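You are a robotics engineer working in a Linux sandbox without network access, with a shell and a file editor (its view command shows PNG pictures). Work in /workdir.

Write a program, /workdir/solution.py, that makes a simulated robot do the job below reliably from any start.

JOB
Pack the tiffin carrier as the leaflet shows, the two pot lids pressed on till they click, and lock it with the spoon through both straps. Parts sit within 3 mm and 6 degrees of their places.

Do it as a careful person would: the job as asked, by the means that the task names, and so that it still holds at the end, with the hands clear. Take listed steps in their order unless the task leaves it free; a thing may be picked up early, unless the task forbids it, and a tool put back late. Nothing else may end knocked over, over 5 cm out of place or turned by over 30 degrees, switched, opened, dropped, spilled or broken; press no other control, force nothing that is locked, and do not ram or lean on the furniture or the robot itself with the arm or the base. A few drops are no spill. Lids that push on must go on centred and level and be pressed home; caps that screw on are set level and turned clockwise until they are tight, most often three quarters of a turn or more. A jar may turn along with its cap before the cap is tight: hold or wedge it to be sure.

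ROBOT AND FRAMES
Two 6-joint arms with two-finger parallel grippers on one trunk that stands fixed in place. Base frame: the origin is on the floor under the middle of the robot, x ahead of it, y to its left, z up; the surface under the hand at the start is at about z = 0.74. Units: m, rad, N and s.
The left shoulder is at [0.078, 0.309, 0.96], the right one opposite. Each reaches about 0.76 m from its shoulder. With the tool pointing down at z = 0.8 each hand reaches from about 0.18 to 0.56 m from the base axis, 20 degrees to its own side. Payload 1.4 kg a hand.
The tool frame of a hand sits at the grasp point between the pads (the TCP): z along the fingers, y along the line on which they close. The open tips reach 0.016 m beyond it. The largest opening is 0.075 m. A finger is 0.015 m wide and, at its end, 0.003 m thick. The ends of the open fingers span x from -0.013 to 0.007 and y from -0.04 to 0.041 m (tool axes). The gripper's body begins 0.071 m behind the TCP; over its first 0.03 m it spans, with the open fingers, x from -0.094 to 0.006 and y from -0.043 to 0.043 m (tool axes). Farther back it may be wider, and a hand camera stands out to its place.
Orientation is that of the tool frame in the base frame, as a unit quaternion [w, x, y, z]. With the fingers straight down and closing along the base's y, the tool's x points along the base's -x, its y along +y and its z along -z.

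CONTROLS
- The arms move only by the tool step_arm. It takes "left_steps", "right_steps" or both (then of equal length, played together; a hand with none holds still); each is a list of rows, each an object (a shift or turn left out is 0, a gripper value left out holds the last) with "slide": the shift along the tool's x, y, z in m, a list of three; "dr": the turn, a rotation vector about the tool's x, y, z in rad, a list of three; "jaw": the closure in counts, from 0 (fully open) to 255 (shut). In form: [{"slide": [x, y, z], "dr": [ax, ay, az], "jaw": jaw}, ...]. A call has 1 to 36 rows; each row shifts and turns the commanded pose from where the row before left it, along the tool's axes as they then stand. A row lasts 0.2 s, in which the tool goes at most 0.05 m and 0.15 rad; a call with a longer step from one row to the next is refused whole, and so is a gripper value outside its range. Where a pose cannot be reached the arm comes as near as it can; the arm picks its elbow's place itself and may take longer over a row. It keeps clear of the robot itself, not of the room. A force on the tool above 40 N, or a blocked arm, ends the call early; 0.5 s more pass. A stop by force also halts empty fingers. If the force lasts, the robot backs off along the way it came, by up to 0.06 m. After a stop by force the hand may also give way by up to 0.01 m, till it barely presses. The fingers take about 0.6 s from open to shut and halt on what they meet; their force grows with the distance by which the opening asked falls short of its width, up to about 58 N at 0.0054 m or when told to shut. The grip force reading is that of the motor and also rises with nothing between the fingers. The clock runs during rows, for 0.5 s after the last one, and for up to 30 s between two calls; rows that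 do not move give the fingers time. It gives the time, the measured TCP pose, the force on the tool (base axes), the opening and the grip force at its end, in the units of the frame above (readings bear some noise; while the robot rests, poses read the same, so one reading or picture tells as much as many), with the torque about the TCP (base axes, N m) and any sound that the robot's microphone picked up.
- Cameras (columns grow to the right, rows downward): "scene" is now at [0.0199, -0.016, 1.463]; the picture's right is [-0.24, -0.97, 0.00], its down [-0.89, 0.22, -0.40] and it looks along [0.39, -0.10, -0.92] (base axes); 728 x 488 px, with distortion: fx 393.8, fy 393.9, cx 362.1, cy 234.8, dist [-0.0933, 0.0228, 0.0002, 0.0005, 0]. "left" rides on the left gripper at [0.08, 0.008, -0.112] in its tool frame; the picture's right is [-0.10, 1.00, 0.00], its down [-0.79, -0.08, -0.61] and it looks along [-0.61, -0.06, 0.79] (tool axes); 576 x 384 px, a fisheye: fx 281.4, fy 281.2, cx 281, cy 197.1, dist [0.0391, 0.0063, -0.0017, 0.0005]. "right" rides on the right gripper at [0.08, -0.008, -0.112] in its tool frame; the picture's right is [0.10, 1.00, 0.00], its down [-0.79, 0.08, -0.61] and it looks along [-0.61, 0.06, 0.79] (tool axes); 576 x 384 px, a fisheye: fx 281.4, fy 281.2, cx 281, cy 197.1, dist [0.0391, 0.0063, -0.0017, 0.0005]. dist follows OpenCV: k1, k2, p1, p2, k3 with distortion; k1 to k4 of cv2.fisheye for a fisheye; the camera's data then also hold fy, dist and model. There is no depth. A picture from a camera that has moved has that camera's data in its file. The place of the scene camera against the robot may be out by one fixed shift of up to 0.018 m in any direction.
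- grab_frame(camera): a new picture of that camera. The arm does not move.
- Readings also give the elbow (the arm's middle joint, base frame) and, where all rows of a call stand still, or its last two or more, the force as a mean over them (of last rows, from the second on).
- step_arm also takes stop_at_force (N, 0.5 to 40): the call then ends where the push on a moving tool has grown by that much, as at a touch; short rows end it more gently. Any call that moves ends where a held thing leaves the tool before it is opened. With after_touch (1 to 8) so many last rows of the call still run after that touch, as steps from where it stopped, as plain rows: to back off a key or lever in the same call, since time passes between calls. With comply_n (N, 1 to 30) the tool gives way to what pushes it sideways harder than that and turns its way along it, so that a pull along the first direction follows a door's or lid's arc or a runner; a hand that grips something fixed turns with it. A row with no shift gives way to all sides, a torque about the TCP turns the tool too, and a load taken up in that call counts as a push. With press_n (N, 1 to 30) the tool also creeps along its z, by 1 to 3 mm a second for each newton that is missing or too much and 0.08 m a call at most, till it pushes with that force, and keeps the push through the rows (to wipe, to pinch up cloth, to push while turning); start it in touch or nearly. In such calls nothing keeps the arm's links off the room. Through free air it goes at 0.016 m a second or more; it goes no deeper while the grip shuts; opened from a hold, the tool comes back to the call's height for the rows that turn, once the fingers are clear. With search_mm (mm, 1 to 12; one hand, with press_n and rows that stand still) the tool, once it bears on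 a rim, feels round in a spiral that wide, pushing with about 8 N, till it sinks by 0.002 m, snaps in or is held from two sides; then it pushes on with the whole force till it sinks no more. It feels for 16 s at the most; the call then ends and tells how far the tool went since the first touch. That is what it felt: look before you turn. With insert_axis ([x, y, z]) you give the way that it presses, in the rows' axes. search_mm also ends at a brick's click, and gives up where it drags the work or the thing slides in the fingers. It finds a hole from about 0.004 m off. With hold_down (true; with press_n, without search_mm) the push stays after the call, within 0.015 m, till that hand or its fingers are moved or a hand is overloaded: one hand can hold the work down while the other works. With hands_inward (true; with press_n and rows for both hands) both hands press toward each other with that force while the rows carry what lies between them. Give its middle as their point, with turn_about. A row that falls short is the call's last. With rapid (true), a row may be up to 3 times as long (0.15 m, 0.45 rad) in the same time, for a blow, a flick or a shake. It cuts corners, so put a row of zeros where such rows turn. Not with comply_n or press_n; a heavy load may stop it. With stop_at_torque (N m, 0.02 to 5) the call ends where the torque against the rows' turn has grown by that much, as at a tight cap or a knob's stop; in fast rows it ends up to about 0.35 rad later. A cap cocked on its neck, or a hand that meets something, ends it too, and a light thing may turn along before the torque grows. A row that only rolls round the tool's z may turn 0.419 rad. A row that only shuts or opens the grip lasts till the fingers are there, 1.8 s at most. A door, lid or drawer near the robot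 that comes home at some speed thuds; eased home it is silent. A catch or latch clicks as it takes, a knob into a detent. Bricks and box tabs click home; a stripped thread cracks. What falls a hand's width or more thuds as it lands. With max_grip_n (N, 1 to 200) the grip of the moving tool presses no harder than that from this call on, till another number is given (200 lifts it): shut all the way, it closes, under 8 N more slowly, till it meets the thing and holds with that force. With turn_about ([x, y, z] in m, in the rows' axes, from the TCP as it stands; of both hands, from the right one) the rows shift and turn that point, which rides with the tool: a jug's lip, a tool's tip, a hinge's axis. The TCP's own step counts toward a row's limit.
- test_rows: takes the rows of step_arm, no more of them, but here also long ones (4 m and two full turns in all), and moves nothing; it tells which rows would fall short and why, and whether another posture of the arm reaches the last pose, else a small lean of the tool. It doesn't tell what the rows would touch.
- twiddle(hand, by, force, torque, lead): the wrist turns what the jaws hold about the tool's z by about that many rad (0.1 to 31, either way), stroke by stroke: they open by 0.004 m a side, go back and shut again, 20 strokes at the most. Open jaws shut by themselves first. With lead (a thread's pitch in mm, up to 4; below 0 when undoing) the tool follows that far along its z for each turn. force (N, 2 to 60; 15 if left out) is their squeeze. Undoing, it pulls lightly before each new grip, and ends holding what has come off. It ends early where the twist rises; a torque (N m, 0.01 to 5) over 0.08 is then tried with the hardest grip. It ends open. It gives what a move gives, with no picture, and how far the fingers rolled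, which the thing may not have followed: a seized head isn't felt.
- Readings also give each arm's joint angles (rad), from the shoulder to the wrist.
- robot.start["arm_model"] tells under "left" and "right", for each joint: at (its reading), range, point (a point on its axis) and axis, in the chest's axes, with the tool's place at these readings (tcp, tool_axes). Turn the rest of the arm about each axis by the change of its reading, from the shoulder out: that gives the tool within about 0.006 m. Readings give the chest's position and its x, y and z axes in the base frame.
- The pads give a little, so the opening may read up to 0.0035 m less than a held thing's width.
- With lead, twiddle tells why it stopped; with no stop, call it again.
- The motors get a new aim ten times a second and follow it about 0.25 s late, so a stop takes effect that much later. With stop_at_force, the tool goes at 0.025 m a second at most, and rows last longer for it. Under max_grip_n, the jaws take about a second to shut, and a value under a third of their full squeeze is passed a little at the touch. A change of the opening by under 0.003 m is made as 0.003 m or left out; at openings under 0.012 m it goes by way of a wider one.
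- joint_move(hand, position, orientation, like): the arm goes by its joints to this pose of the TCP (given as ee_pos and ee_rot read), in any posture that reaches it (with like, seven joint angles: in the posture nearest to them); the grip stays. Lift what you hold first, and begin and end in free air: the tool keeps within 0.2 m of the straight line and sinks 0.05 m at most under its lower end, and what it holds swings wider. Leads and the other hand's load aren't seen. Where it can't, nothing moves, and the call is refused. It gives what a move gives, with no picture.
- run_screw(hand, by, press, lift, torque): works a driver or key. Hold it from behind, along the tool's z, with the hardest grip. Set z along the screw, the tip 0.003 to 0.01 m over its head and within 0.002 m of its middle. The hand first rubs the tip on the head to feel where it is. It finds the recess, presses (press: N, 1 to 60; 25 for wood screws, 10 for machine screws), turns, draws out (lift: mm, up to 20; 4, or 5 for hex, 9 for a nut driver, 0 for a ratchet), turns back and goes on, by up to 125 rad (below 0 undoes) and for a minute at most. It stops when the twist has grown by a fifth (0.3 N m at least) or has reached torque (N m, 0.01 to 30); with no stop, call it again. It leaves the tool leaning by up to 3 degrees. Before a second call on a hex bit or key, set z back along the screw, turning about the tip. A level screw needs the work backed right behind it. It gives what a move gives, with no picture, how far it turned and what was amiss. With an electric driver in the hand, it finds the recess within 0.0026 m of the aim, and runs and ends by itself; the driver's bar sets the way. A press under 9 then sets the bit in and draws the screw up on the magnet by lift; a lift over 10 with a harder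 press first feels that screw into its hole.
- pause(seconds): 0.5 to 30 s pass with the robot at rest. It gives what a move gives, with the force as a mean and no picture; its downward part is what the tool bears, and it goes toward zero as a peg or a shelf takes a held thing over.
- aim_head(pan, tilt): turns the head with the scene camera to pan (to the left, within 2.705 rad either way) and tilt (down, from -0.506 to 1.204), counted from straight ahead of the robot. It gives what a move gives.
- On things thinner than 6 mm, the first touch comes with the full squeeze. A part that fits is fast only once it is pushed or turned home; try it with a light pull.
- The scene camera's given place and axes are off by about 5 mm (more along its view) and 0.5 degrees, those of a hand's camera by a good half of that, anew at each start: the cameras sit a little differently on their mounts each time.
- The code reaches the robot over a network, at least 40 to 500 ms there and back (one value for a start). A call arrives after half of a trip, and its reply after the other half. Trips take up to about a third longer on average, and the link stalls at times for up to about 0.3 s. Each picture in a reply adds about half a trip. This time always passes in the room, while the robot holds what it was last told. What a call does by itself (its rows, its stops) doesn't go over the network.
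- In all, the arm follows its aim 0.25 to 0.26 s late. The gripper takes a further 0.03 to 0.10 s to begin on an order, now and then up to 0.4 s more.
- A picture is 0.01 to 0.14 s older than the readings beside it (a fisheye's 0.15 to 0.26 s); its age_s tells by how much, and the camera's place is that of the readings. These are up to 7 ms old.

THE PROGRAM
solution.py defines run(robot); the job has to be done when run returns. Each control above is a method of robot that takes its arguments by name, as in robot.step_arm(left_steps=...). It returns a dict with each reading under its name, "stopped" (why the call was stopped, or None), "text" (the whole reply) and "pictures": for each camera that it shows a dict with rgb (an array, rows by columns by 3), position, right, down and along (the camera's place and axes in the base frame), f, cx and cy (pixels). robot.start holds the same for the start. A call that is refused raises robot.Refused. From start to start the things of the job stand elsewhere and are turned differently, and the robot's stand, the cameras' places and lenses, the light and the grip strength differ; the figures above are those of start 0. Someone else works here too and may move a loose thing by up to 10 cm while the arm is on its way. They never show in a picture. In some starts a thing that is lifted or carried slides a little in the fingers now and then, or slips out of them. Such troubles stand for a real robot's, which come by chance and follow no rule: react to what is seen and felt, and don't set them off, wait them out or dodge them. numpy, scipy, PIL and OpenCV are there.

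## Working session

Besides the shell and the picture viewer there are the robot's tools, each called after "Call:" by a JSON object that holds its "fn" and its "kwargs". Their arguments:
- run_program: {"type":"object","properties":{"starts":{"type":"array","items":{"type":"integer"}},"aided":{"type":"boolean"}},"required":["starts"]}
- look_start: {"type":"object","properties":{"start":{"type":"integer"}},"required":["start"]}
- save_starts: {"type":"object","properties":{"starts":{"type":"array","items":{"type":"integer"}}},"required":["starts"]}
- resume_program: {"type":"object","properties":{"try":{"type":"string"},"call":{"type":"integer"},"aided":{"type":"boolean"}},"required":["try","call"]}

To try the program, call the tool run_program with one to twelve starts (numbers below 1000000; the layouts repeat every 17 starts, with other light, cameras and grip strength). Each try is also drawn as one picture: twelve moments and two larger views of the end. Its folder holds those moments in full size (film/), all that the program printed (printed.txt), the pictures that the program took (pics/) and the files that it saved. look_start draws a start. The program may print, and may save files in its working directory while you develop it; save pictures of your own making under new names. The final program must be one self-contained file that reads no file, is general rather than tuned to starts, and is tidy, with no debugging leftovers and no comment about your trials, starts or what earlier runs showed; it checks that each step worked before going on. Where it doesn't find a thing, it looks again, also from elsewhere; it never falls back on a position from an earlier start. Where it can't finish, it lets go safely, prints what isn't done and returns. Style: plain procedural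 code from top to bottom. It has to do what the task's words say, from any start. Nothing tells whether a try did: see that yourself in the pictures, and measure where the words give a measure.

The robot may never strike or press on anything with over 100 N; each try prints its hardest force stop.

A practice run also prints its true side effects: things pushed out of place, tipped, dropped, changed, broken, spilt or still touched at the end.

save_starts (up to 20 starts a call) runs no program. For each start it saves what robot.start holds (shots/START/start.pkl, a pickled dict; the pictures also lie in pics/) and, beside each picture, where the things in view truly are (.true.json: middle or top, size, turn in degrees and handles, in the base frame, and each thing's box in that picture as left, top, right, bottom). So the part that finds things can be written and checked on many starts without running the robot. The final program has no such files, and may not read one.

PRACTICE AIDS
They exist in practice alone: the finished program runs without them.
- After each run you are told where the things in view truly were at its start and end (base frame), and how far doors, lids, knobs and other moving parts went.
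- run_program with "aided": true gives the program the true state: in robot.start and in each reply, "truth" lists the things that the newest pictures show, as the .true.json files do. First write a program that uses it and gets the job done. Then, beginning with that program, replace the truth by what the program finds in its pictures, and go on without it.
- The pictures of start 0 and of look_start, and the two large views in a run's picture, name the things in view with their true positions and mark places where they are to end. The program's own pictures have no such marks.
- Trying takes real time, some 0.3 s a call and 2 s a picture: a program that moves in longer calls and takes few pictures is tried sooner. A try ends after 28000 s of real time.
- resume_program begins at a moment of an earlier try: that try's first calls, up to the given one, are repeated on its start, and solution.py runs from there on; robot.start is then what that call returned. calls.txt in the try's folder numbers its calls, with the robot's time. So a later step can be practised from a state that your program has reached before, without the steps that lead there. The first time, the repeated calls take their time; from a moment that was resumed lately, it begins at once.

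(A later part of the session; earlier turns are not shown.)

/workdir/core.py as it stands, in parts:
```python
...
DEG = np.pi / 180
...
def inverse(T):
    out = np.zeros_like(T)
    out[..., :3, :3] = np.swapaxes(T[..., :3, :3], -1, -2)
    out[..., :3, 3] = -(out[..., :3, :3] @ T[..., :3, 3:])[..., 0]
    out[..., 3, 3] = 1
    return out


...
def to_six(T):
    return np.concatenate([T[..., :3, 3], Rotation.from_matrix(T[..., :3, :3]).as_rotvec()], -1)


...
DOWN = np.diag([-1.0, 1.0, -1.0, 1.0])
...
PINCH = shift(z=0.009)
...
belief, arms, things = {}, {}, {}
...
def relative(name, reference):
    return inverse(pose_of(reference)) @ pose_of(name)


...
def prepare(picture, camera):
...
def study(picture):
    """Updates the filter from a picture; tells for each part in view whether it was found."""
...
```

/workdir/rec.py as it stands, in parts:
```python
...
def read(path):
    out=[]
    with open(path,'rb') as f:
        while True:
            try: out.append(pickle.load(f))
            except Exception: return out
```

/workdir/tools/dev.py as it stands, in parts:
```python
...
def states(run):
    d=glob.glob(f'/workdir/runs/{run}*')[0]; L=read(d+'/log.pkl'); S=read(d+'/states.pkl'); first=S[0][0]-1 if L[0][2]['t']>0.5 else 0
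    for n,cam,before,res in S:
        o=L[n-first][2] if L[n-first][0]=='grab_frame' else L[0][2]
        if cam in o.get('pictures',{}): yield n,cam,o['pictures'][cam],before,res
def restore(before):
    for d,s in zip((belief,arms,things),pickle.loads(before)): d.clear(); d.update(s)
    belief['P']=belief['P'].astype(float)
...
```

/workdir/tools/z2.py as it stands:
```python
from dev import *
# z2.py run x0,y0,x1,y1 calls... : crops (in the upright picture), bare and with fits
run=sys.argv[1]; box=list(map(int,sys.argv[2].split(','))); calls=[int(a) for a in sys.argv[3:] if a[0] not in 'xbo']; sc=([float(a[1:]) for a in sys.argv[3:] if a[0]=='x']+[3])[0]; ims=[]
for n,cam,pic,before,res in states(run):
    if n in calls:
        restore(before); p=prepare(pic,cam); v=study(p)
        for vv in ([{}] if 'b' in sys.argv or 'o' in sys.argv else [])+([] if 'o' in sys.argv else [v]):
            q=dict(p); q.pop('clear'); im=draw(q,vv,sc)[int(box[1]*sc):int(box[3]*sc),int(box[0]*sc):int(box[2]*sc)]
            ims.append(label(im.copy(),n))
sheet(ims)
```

View /workdir/view/a.png

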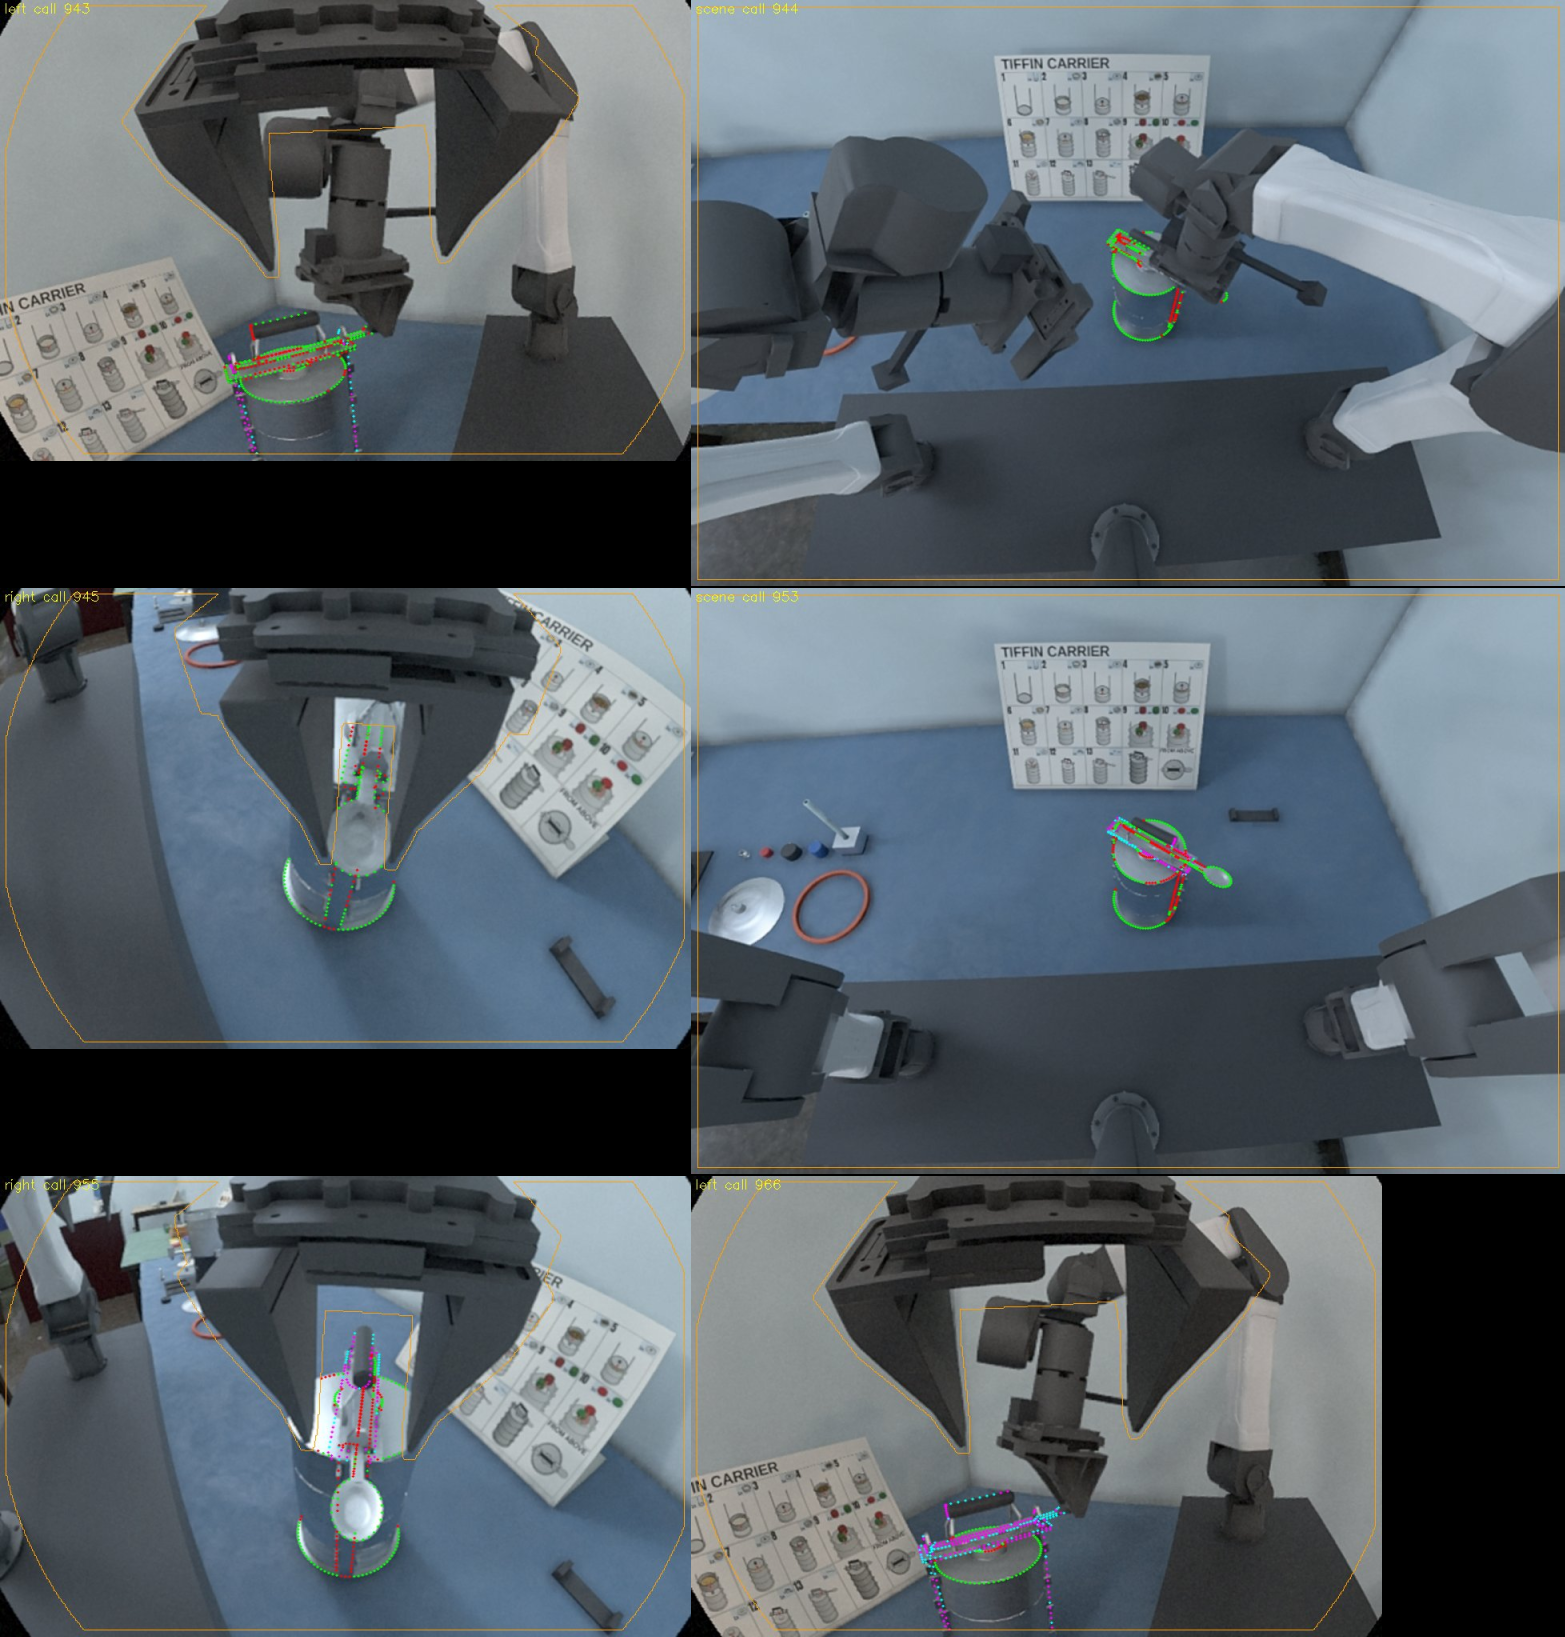

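```bash
cd /workdir/tools; cat dev.py; cat ../rec.py
```

```text
import sys,json,pickle,time,glob
sys.path.insert(0,'/workdir')
import numpy as np, cv2
import core as C
from core import *
from rec import read
np.set_printoptions(precision=2,suppress=True,linewidth=170)
NAMES={'tiffin frame':'frame','green chutney pot':'green pot','red pickle pot':'red pot','carrying handle':'handle','locking spoon':'spoon','green pot lid':'green lid','red pot lid':'red lid'}
def truth_list(items):
    out={};n=0
    for t in items:
        name=NAMES.get(t['name'],t['name'])
        if name=='inner lid': n+=1; name=f'inner lid {n}'
        if name in SHAPES and 'centre' in t:
            out[name]=shift(t['centre'][0],t['centre'][1],t['foot_top_z'][0]-TABLE)@turn('z',t['yaw']*DEG)
    return out
def layout(start):
    items=[]
    for s in range(start%17,51,17):
        for f in sorted(glob.glob(f'/workdir/shots/{s}/pics/*.true.json'),reverse=True):
            for t in json.load(open(f))['things']:
                if not any(u['name']==t['name'] and np.hypot(u['centre'][0]-t['centre'][0],u['centre'][1]-t['centre'][1])<0.02 for u in items): items.append(t)
    return items
def set_arms(o):
    for h in SIDE:
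        q=np.delete(o[h+'_joint angles'],2)
        T=shift(*o[h+'_ee_pos']); w,x,y,z=o[h+'_ee_rot']; T[:3,:3]=Rotation.from_quat([x,y,z,w]).as_matrix()
        if h in arms and 'q' in arms[h] and belief: loosen_play(h,q-arms[h]['q'])
        arms.setdefault(h,dict(load=np.zeros(3),load_at=np.zeros(3)))
        arms[h].update(q=q,width=o[h+'_gripper_width'])
def draw(pic,verdict,scale=2,allthings=False):
    im=cv2.resize((255*(pic['rgb'][:,:,::-1]/255.)**0.7).astype(np.uint8),None,fx=scale,fy=scale,interpolation=cv2.INTER_CUBIC)
    for name,f in verdict.items():
        uv=project(pic,apply(f['pose'],f['edges'][:,:3]))
        for p,h in zip(uv,f['hits']):
            col=((0,255,0) if h>0.5 else (0,0,255)) if f.get('good',True) else ((255,255,0) if h>0.5 else (255,0,255))
            cv2.circle(im,tuple(((p+0.5)*scale*16-8).round().astype(int)),16,col,-1,cv2.LINE_AA,4)
    if 'clear' in pic:
        m=cv2.resize(pic['clear'],None,fx=scale,fy=scale,interpolation=cv2.INTER_NEAREST); cs,_=cv2.findContours(m,cv2.RETR_LIST,cv2.CHAIN_APPROX_SIMPLE); cv2.drawContours(im,cs,-1,(0,160,255),1)
    return im if pic['camera']=='scene' else im[::-1,::-1].copy()
def sheet(ims,W=1730,f='/workdir/view/a.png'):
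    x=y=hh=0; pos=[]
    for im in ims:
        if x+im.shape[1]>W: x=0;y+=hh+2;hh=0
        pos.append((x,y)); x+=im.shape[1]; hh=max(hh,im.shape[0])
    S=np.zeros((y+hh,max(p[0]+im.shape[1] for p,im in zip(pos,ims)),3),np.uint8)
    for im,(x,y) in zip(ims,pos): S[y:y+im.shape[0],x:x+im.shape[1]]=im
    cv2.imwrite(f,S)
def label(im,s): cv2.putText(im,str(s),(5,16),0,0.55,(0,255,255),1); return im
def states(run):
    d=glob.glob(f'/workdir/runs/{run}*')[0]; L=read(d+'/log.pkl'); S=read(d+'/states.pkl'); first=S[0][0]-1 if L[0][2]['t']>0.5 else 0
    for n,cam,before,res in S:
        o=L[n-first][2] if L[n-first][0]=='grab_frame' else L[0][2]
        if cam in o.get('pictures',{}): yield n,cam,o['pictures'][cam],before,res
def restore(before):
    for d,s in zip((belief,arms,things),pickle.loads(before)): d.clear(); d.update(s)
    belief['P']=belief['P'].astype(float)
room.update(ground=TABLE,wall=-2,clutter=np.zeros((0,4)))
def survey_pictures(run):
    L=read(glob.glob(f'/workdir/runs/{run}*')[0]+'/log.pkl')
    for n,k,o in L:
        if n!='grab_frame' or 'left_joint angles' in o: set_arms(o)
        if n=='grab_frame': yield prepare(o['pictures'][k['camera']],k['camera'])
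import pickle,time
class Rec:
    """dev only: logs every call and reply"""
    def __init__(s,robot,path='log.pkl'):
        s.r=robot; s.start=robot.start; s.Refused=robot.Refused; s.f=open(path,'wb'); s.n=0
        pickle.dump(('start',{},robot.start),s.f); s.f.flush()
    def __getattr__(s,name):
        fn=getattr(s.r,name)
        def call(**k):
            t=time.time(); out=fn(**k); s.n+=1
            o={a:b for a,b in out.items()}; o['real']=time.time()-t
            pickle.dump((name,k,o),s.f); s.f.flush()
            return out
        return call
def read(path):
    out=[]
    with open(path,'rb') as f:
        while True:
            try: out.append(pickle.load(f))
            except Exception: return out
```

```bash
cd /workdir/tools; export OMP_NUM_THREADS=1; python - <<'E'
s=open('dev.py').read()
s=s.replace("first=S[0][0]-1 if L[0][2]['t']>0.5 else 0","first=S[0][0]-[l[0] for l in L].index('grab_frame') if L[0][2]['t']>0.5 else 0")
open('dev.py','w').write(s)
E
python z2.py 026_start61 170,240,350,384 943 966 b x4.5
```

```text
(no output)
```

View /workdir/view/a.png

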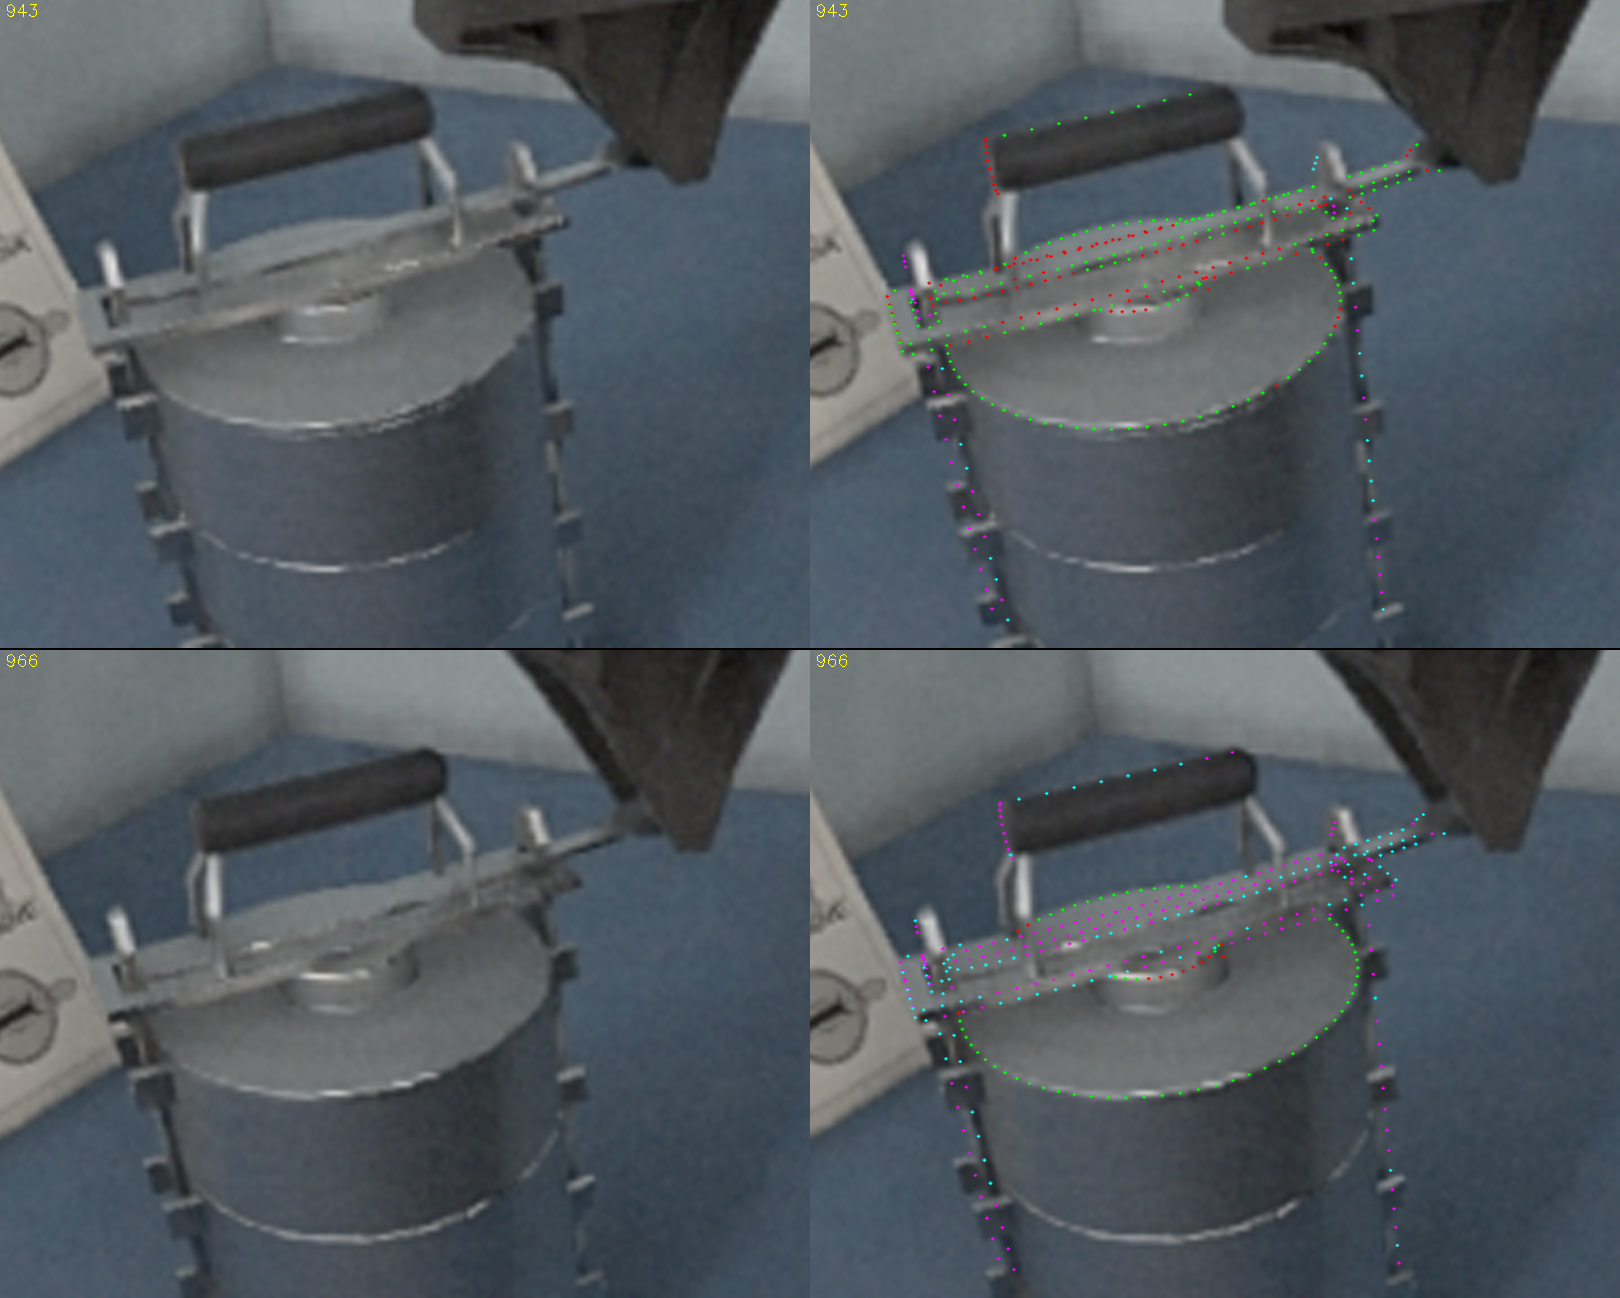

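```bash
cd /workdir/tools; export OMP_NUM_THREADS=1; python - <<'E'
from dev import *
for run,lo,hi,off in (('023_start61',934,946,0),('026_start61',1,9,941)):
    L=read(f'/workdir/runs/{run}/log.pkl')
    for i in range(lo,hi):
        n,k,o=L[i]
        if n=='grab_frame': continue
        rows=k.get('right_steps')
        print(run,i+off,n,'t',o['t'],'pos',np.array(o['right_ee_pos'])*1e3,'F',o['right_force'],'M',o['right_moment'],'w',o['right_gripper_width'],'g',o['right_grasp_force'],o['stopped'] and o['stopped'][:60],o.get('heard'))
        if rows: print('     ',[ (np.round(np.array(r.get('slide',[0]*3))*1e3,1).tolist(),np.round(np.array(r.get('dr',[0]*3))*1e3,0).tolist()) for r in rows[:4] if r])
E
```

```text
023_start61 934 step_arm t 1617.5 pos [ 255.4 -155.9  966.7] F [-1.1, -1.5, -1.4] M [0.05, 0.0, 0.02] w 0.0255 g 56.8 None None
      [([-3.5, -0.5, -0.3], [-2.0, 12.0, -1.0]), ([-4.4, 0.4, 0.3], [3.0, 2.0, 1.0]), ([-4.4, 0.5, 0.4], [3.0, 2.0, 1.0])]
023_start61 938 step_arm t 1620.4 pos [ 263.2 -144.5  967.1] F [-1.1, -2.6, -0.2] M [-0.01, 0.05, 0.02] w 0.0255 g 57.2 None None
      [([-6.4, -0.7, 0.2], [-1.0, -1.0, 1.0]), ([-4.3, 0.2, 0.3], [3.0, 1.0, -2.0]), ([-4.3, 0.3, 0.4], [3.0, 1.0, -2.0])]
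023_start61 942 step_arm t 1622.9 pos [ 266.7 -150.1  969.4] F [-2.4, 0.1, 6.3] M [-0.32, -0.49, 0.08] w 0.0081 g 56.7 None None
      [([-6.8, -1.2, 6.7], [-3.0, -14.0, -13.0])]
023_start61 943 step_arm t 1624.1 pos [ 264.5 -150.1  972.6] F [0.2, -0.4, 1.9] M [-0.08, 0.02, 0.03] w 0.0 g 33.1 stopped in row 3 (right hand): the held thing left the tool; None
      [([10.1, -2.7, -8.5], [32.0, 41.0, -3.0]), ([-0.5, 2.2, 2.2], [-2.0, 10.0, -2.0]), ([-0.5, 1.8, -0.1], [-0.0, -0.0, 0.0]), ([-2.7, -1.1, -2.1], [9.0, -8.0, 2.0])]
023_start61 944 joint_move t 1625.0 pos [ 265.1 -151.   972.8] F [-0.4, 0.1, -0.1] M [0.0, 0.0, 0.02] w 0.0 g 33.4 None None
023_start61 945 step_arm t 1633.0 pos [ 189.  -245.5  968. ] F [0.1, 2.2, -0.3] M [-0.01, -0.08, -0.08] w 0.0 g 33.6 None None
      [([2.4, -0.3, 0.3], [2.0, -5.0, 3.0]), ([1.4, 2.2, 0.5], [-0.0, -1.0, 1.0]), ([2.7, 1.5, 1.0], [-0.0, 0.0, -0.0]), ([2.7, 1.5, 1.0], [-0.0, 0.0, -0.0])]
026_start61 942 step_arm t 1624.1 pos [ 263.3 -144.3  967.3] F [-1.0, -2.8, -1.2] M [0.02, 0.0, 0.06] w 0.0255 g 57.4 None None
026_start61 946 step_arm t 1626.9 pos [ 265.6 -146.   970.6] F [0.7, -0.1, 1.9] M [-0.09, 0.01, -0.01] w 0.0 g 33.5 stopped in row 4 (right hand): the held thing left the tool; None
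      [([3.0, 0.5, 1.7], [-3.0, -13.0, -4.0]), ([0.5, 0.2, 1.8], [1.0, -7.0, -2.0])]
026_start61 947 joint_move t 1627.9 pos [ 265.9 -146.5  970.9] F [0.3, -0.1, -1.0] M [-0.01, -0.09, 0.01] w 0.0 g 32.9 None None
026_start61 948 step_arm t 1629.4 pos [ 265.9 -146.4  971. ] F [-0.2, -0.7, -0.1] M [0.0, 0.0, -0.03] w 0.0159 g 0.0 None None
      [([0.0, 0.0, 0.0], [0.0, 0.0, 0.0])]
026_start61 949 step_arm t 1632.7 pos [ 266.5 -148.4 1022. ] F [-1.4, -0.3, -0.5] M [0.01, -0.02, -0.02] w 0.0159 g 0.0 None None
      [([-0.5, -1.1, -4.2], [1.0, 2.0, 1.0]), ([-0.4, -0.7, -3.9], [0.0, 0.0, -0.0]), ([-0.6, -1.4, -8.0], [2.0, -9.0, 1.0]), ([-0.6, -1.0, -5.6], [0.0, 0.0, -0.0])]
```

View /workdir/runs/026_start61/film.png

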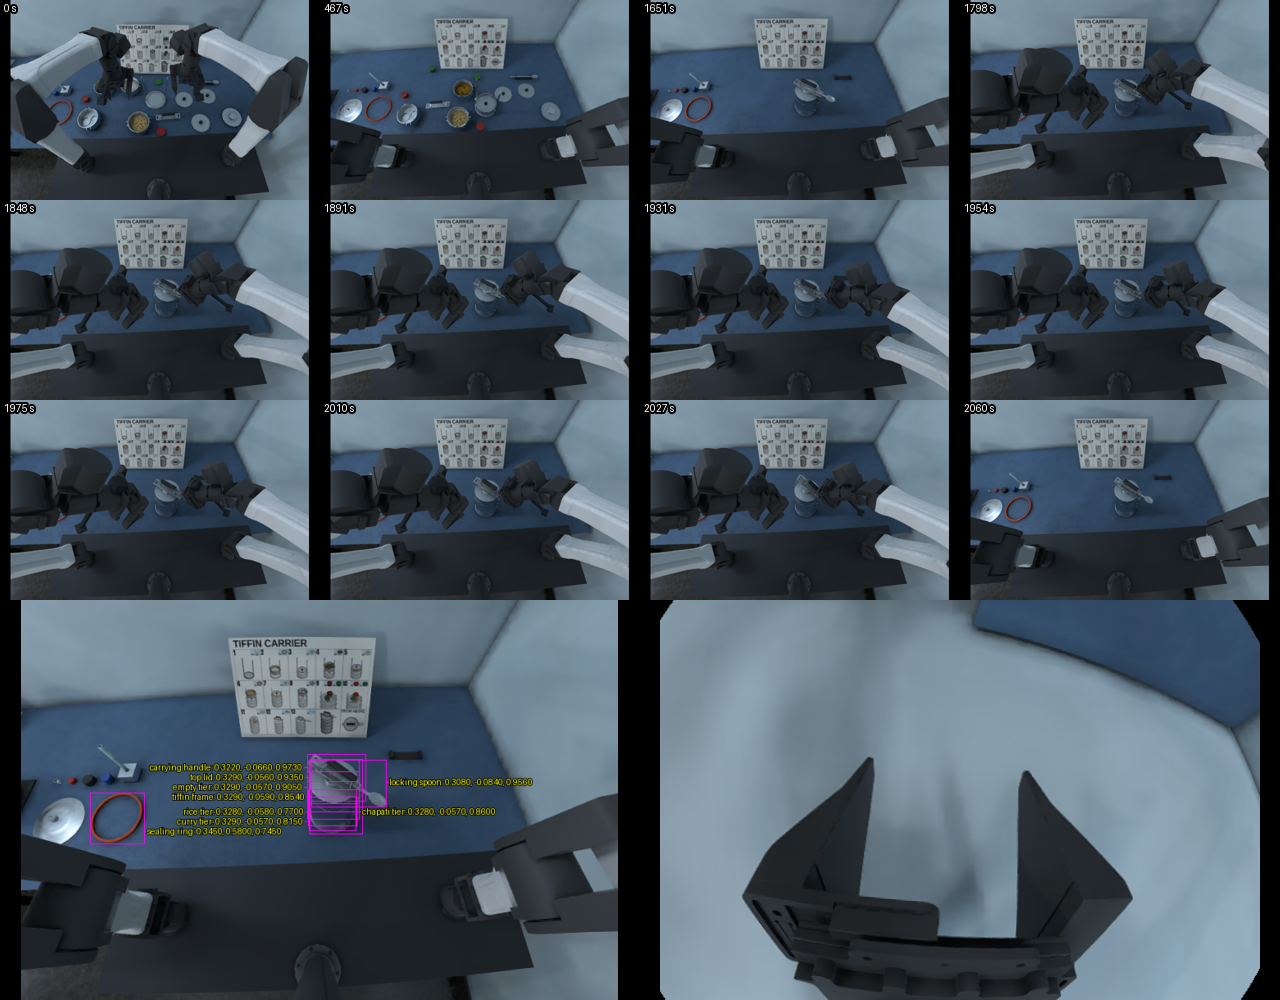

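```bash
cd /workdir/tools; export OMP_NUM_THREADS=1; cat > s12.py <<'E'
from dev import *
run=sys.argv[1]; lo,hi=int(sys.argv[2]),int(sys.argv[3]); U=np.r_[[1e3]*3,[1/DEG]*3]
np.set_printoptions(precision=1,suppress=True,linewidth=170)
d=glob.glob(f'/workdir/runs/{run}*')[0]; L=read(d+'/log.pkl')
for n,cam,pic,before,res in states(run):
    if lo<=n<=hi and cam=='right':
        restore(before)
        if things['spoon']['carrier']!='right': continue
        p=prepare(pic,cam); study(p)
        G=inverse(relative('spoon','right'))@PINCH
        r=to_six(G@inverse(DOWN))*U
        o=next((L[i][2] for i in range(min(n,len(L)-1),0,-1) if L[i][0]=='step_arm'),None)
        print(n,'pinch on spoon',r,'w %.1f'%(arms['right']['width']*1e3),'spoon in frame',to_six(relative('spoon','frame'))*U,'F',np.array(o['right_force']))
E
python s12.py 023_start61 806 945; ls ../runs | grep -v "^00" | tr '\n' ' '
```

```text
807 pinch on spoon [  71.1    0.3    0.9  -22.6    7.6 -177.6] w 25.9 spoon in frame [100.2 304.9  13.4  -0.7   0.7  33.8] F [-2.   0.6  1.6]
810 pinch on spoon [  71.1    0.3    0.9  -22.3    8.7 -177.5] w 25.9 spoon in frame [100.5 306.1  76.2  -1.6   0.6  33.8] F [-0.8 -0.8 -2.3]
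816 pinch on spoon [  73.1    0.2    2.8  -23.5    9.5 -177.2] w 25.9 spoon in frame [173.4  -2.9 206.6  -1.1  -0.7  -0.5] F [0.4 0.  0.6]
820 pinch on spoon [  73.1    0.2    2.9  -23.9    9.5 -177.3] w 25.9 spoon in frame [175.4  -1.2 209.9  -0.2  -0.    0.1] F [-1.1  0.8 -0.3]
824 pinch on spoon [  73.5    0.2    3.3  -22.9    9.6 -177.4] w 25.9 spoon in frame [162.1   0.3 205.   -0.5   0.3  -0.4] F [-1.5 -2.  -0.7]
828 pinch on spoon [  73.6    0.2    3.3  -22.3    9.6 -177.5] w 25.9 spoon in frame [161.9   0.5 204.7   0.7   0.1  -0.4] F [ 0.  -3.6  0. ]
832 pinch on spoon [  73.7    0.2    3.4  -22.4    9.6 -177.5] w 25.9 spoon in frame [174.6   0.2 211.3   0.8   0.2   0.4] F [ 0.1  0.4 -2.4]
836 pinch on spoon [  73.8    0.2    3.5  -21.     9.4 -177.6] w 25.9 spoon in frame [161.7  -0.2 207.5   0.1   1.2  -0.4] F [-1.2 -2.5  0.4]
840 pinch on spoon [  73.7    0.2    3.5  -20.2    9.3 -177.7] w 25.9 spoon in frame [161.5  -0.4 206.5  -0.7  -0.9   0.1] F [-1.  -3.1 -2. ]
844 pinch on spoon [  74.     0.1    3.8  -20.     9.4 -177.7] w 25.9 spoon in frame [174.7  -0.  211.4  -1.   -1.    0.4] F [-0.5  1.5 -1.8]
848 pinch on spoon [  73.8    0.2    3.6  -19.2    9.4 -177.8] w 25.9 spoon in frame [161.4  -0.2 206.6  -0.6  -0.9   0. ] F [-0.6 -2.7  0.2]
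852 pinch on spoon [  73.7    0.2    3.5  -17.3    9.1 -177.9] w 25.9 spoon in frame [161.3  -0.3 205.2  -0.5  -0.7  -0.2] F [-0.5 -2.5 -0.5]
856 pinch on spoon [  73.2    0.2    2.9  -17.5    9.1 -177.9] w 25.9 spoon in frame [176.5  -1.9 209.7  -0.8  -0.9   0.4] F [-1.3  2.3 -0.1]
860 pinch on spoon [  73.2    0.2    3.   -17.5    9.1 -177.9] w 25.9 spoon in frame [174.8   1.  211.9  -0.1  -0.1  -0.5] F [ 0.9  0.9 -0.1]
864 pinch on spoon [  72.8    0.3    2.6  -17.4    9.  -177.8] w 25.9 spoon in frame [163.    2.5 204.8  -0.3  -0.8  -0.7] F [-0.6 -2.3  0.3]
868 pinch on spoon [  72.6    0.3    2.4  -15.5    9.1 -177.9] w 25.9 spoon in frame [162.6   2.1 205.7   0.1   0.   -0.5] F [-0.3 -2.2  0.9]
872 pinch on spoon [  73.     0.3    2.8  -15.5    9.2 -177.9] w 25.9 spoon in frame [174.7   0.  210.2  -0.   -0.1  -0. ] F [0.  1.4 0.2]
876 pinch on spoon [  73.3    0.2    3.2  -13.     9.1 -178. ] w 25.9 spoon in frame [161.7   0.  205.6  -0.3   1.2  -0.6] F [ 0.1 -2.2 -0.6]
880 pinch on spoon [  73.2    0.1    3.5  -14.     9.  -177.8] w 25.9 spoon in frame [162.4   2.  202.6   0.4  -2.3  -1.1] F [-0.7 -3.1 -1.4]
884 pinch on spoon [  73.3    0.2    3.3  -11.8    9.1 -177.9] w 25.9 spoon in frame [174.7  -3.9 213.2  -0.2  -0.8  -0.1] F [ 0.2  0.9 -2.5]
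888 pinch on spoon [  73.3    0.2    3.1  -11.5    9.4 -177.9] w 25.9 spoon in frame [176.1  -0.3 214.3  -0.2  -0.5   0. ] F [-0.3  0.3 -0.2]
892 pinch on spoon [  73.4    0.2    3.3  -10.5    9.6 -177.9] w 25.9 spoon in frame [158.8  -0.1 209.3  -0.4   0.8  -0.3] F [-0.1 -1.3 -0.6]
897 pinch on spoon [  73.3    0.2    3.3  -11.6    9.9 -177.8] w 25.9 spoon in frame [158.3   0.2 208.8  -0.    0.2  -0.1] F [-0.1 -1.  -1. ]
904 pinch on spoon [  73.4    0.2    3.5  -11.4   10.3 -177.7] w 25.9 spoon in frame [156.   -0.2 209.4  -0.4   0.7   0.2] F [ 0.5  0.  -0.6]
909 pinch on spoon [  73.4    0.2    3.5  -11.4   10.6 -177.7] w 25.9 spoon in frame [155.9   0.4 209.7  -0.3   0.8   0.2] F [-0.7  0.  -1.8]
913 pinch on spoon [  73.6    0.2    3.6  -11.1   10.8 -177.7] w 25.9 spoon in frame [146.4   0.2 211.4  -0.4   0.1  -0.3] F [-0.8 -2.5 -1.2]
917 pinch on spoon [  73.6    0.3    3.7  -10.2   10.9 -177.6] w 25.5 spoon in frame [135.8  -0.2 209.3  -0.3   1.4  -0.1] F [ 0.3 -1.3 -0.7]
921 pinch on spoon [  73.6    0.2    3.6  -10.2   11.1 -177.6] w 25.5 spoon in frame [121.7  -0.4 211.1  -0.3   0.3   0.1] F [-0.8 -1.6 -1.1]
925 pinch on spoon [  73.8    0.2    3.9   -9.6   11.1 -177.6] w 25.5 spoon in frame [103.7  -0.2 210.6  -0.2   0.5   0.2] F [-0.3 -1.9 -1.6]
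929 pinch on spoon [  73.7    0.2    3.8   -9.4   11.5 -177.6] w 25.5 spoon in frame [ 86.2   0.3 211.   -0.7  -0.3   0.1] F [-0.8 -2.2 -0.9]
933 pinch on spoon [  73.9    0.2    4.1   -8.7   11.7 -177.6] w 25.5 spoon in frame [ 65.2   0.5 210.7  -0.5   0.3   0.3] F [-0.1 -2.  -1.4]
937 pinch on spoon [  73.9    0.2    4.3   -9.    12.2 -177.5] w 25.5 spoon in frame [ 49.7  -0.  211.6  -0.5  -0.1  -0.3] F [-1.1 -1.5 -1.4]
941 pinch on spoon [  73.8    0.2    4.1   -8.9   12.4 -177.5] w 25.5 spoon in frame [ 36.1  -0.1 211.7  -0.1  -0.3  -0.3] F [-1.1 -2.6 -0.2]
010_start12 011_start0 011_start15 012_start12 012_start15 013_start12 013_start15 014_start19 014_start21 014_start23 014_start27 014_start28 014_start32 015_start23 015_start32 016_start23 017_start32 018_start32 019_start32 020_start32 021_start32 022_start32 023_start52 023_start54 023_start56 023_start58 023_start61 023_start64 024_start52 025_start13 026_start61 
```

```bash
cd /workdir/tools; export OMP_NUM_THREADS=1; ls ../runs/026_start61/ov | grep l.jpg | tr '\n' ' '; python z2.py 026_start61 170,240,350,384 1016 1068 1134 1202 1267 1313 o x3.2
```

```text
0943l.jpg 0966l.jpg 0973l.jpg 0980l.jpg 0987l.jpg 0994l.jpg 0998l.jpg 1002l.jpg 1009l.jpg 1016l.jpg 1023l.jpg 1030l.jpg 1035l.jpg 1042l.jpg 1049l.jpg 1056l.jpg 1063l.jpg 1068l.jpg 1075l.jpg 1082l.jpg 1089l.jpg 1096l.jpg 1101l.jpg 1108l.jpg 1115l.jpg 1122l.jpg 1129l.jpg 1134l.jpg 1141l.jpg 1148l.jpg 1155l.jpg 1162l.jpg 1166l.jpg 1170l.jpg 1174l.jpg 1181l.jpg 1188l.jpg 1195l.jpg 1202l.jpg 1207l.jpg 1214l.jpg 1221l.jpg 1228l.jpg 1235l.jpg 1239l.jpg 1246l.jpg 1253l.jpg 1260l.jpg 1267l.jpg 1272l.jpg 1276l.jpg 1280l.jpg 1285l.jpg 1292l.jpg 1299l.jpg 1306l.jpg 1313l.jpg 1317l.jpg 1321l.jpg 1328l.jpg 1333l.jpg 1338l.jpg 1342l.jpg 
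```

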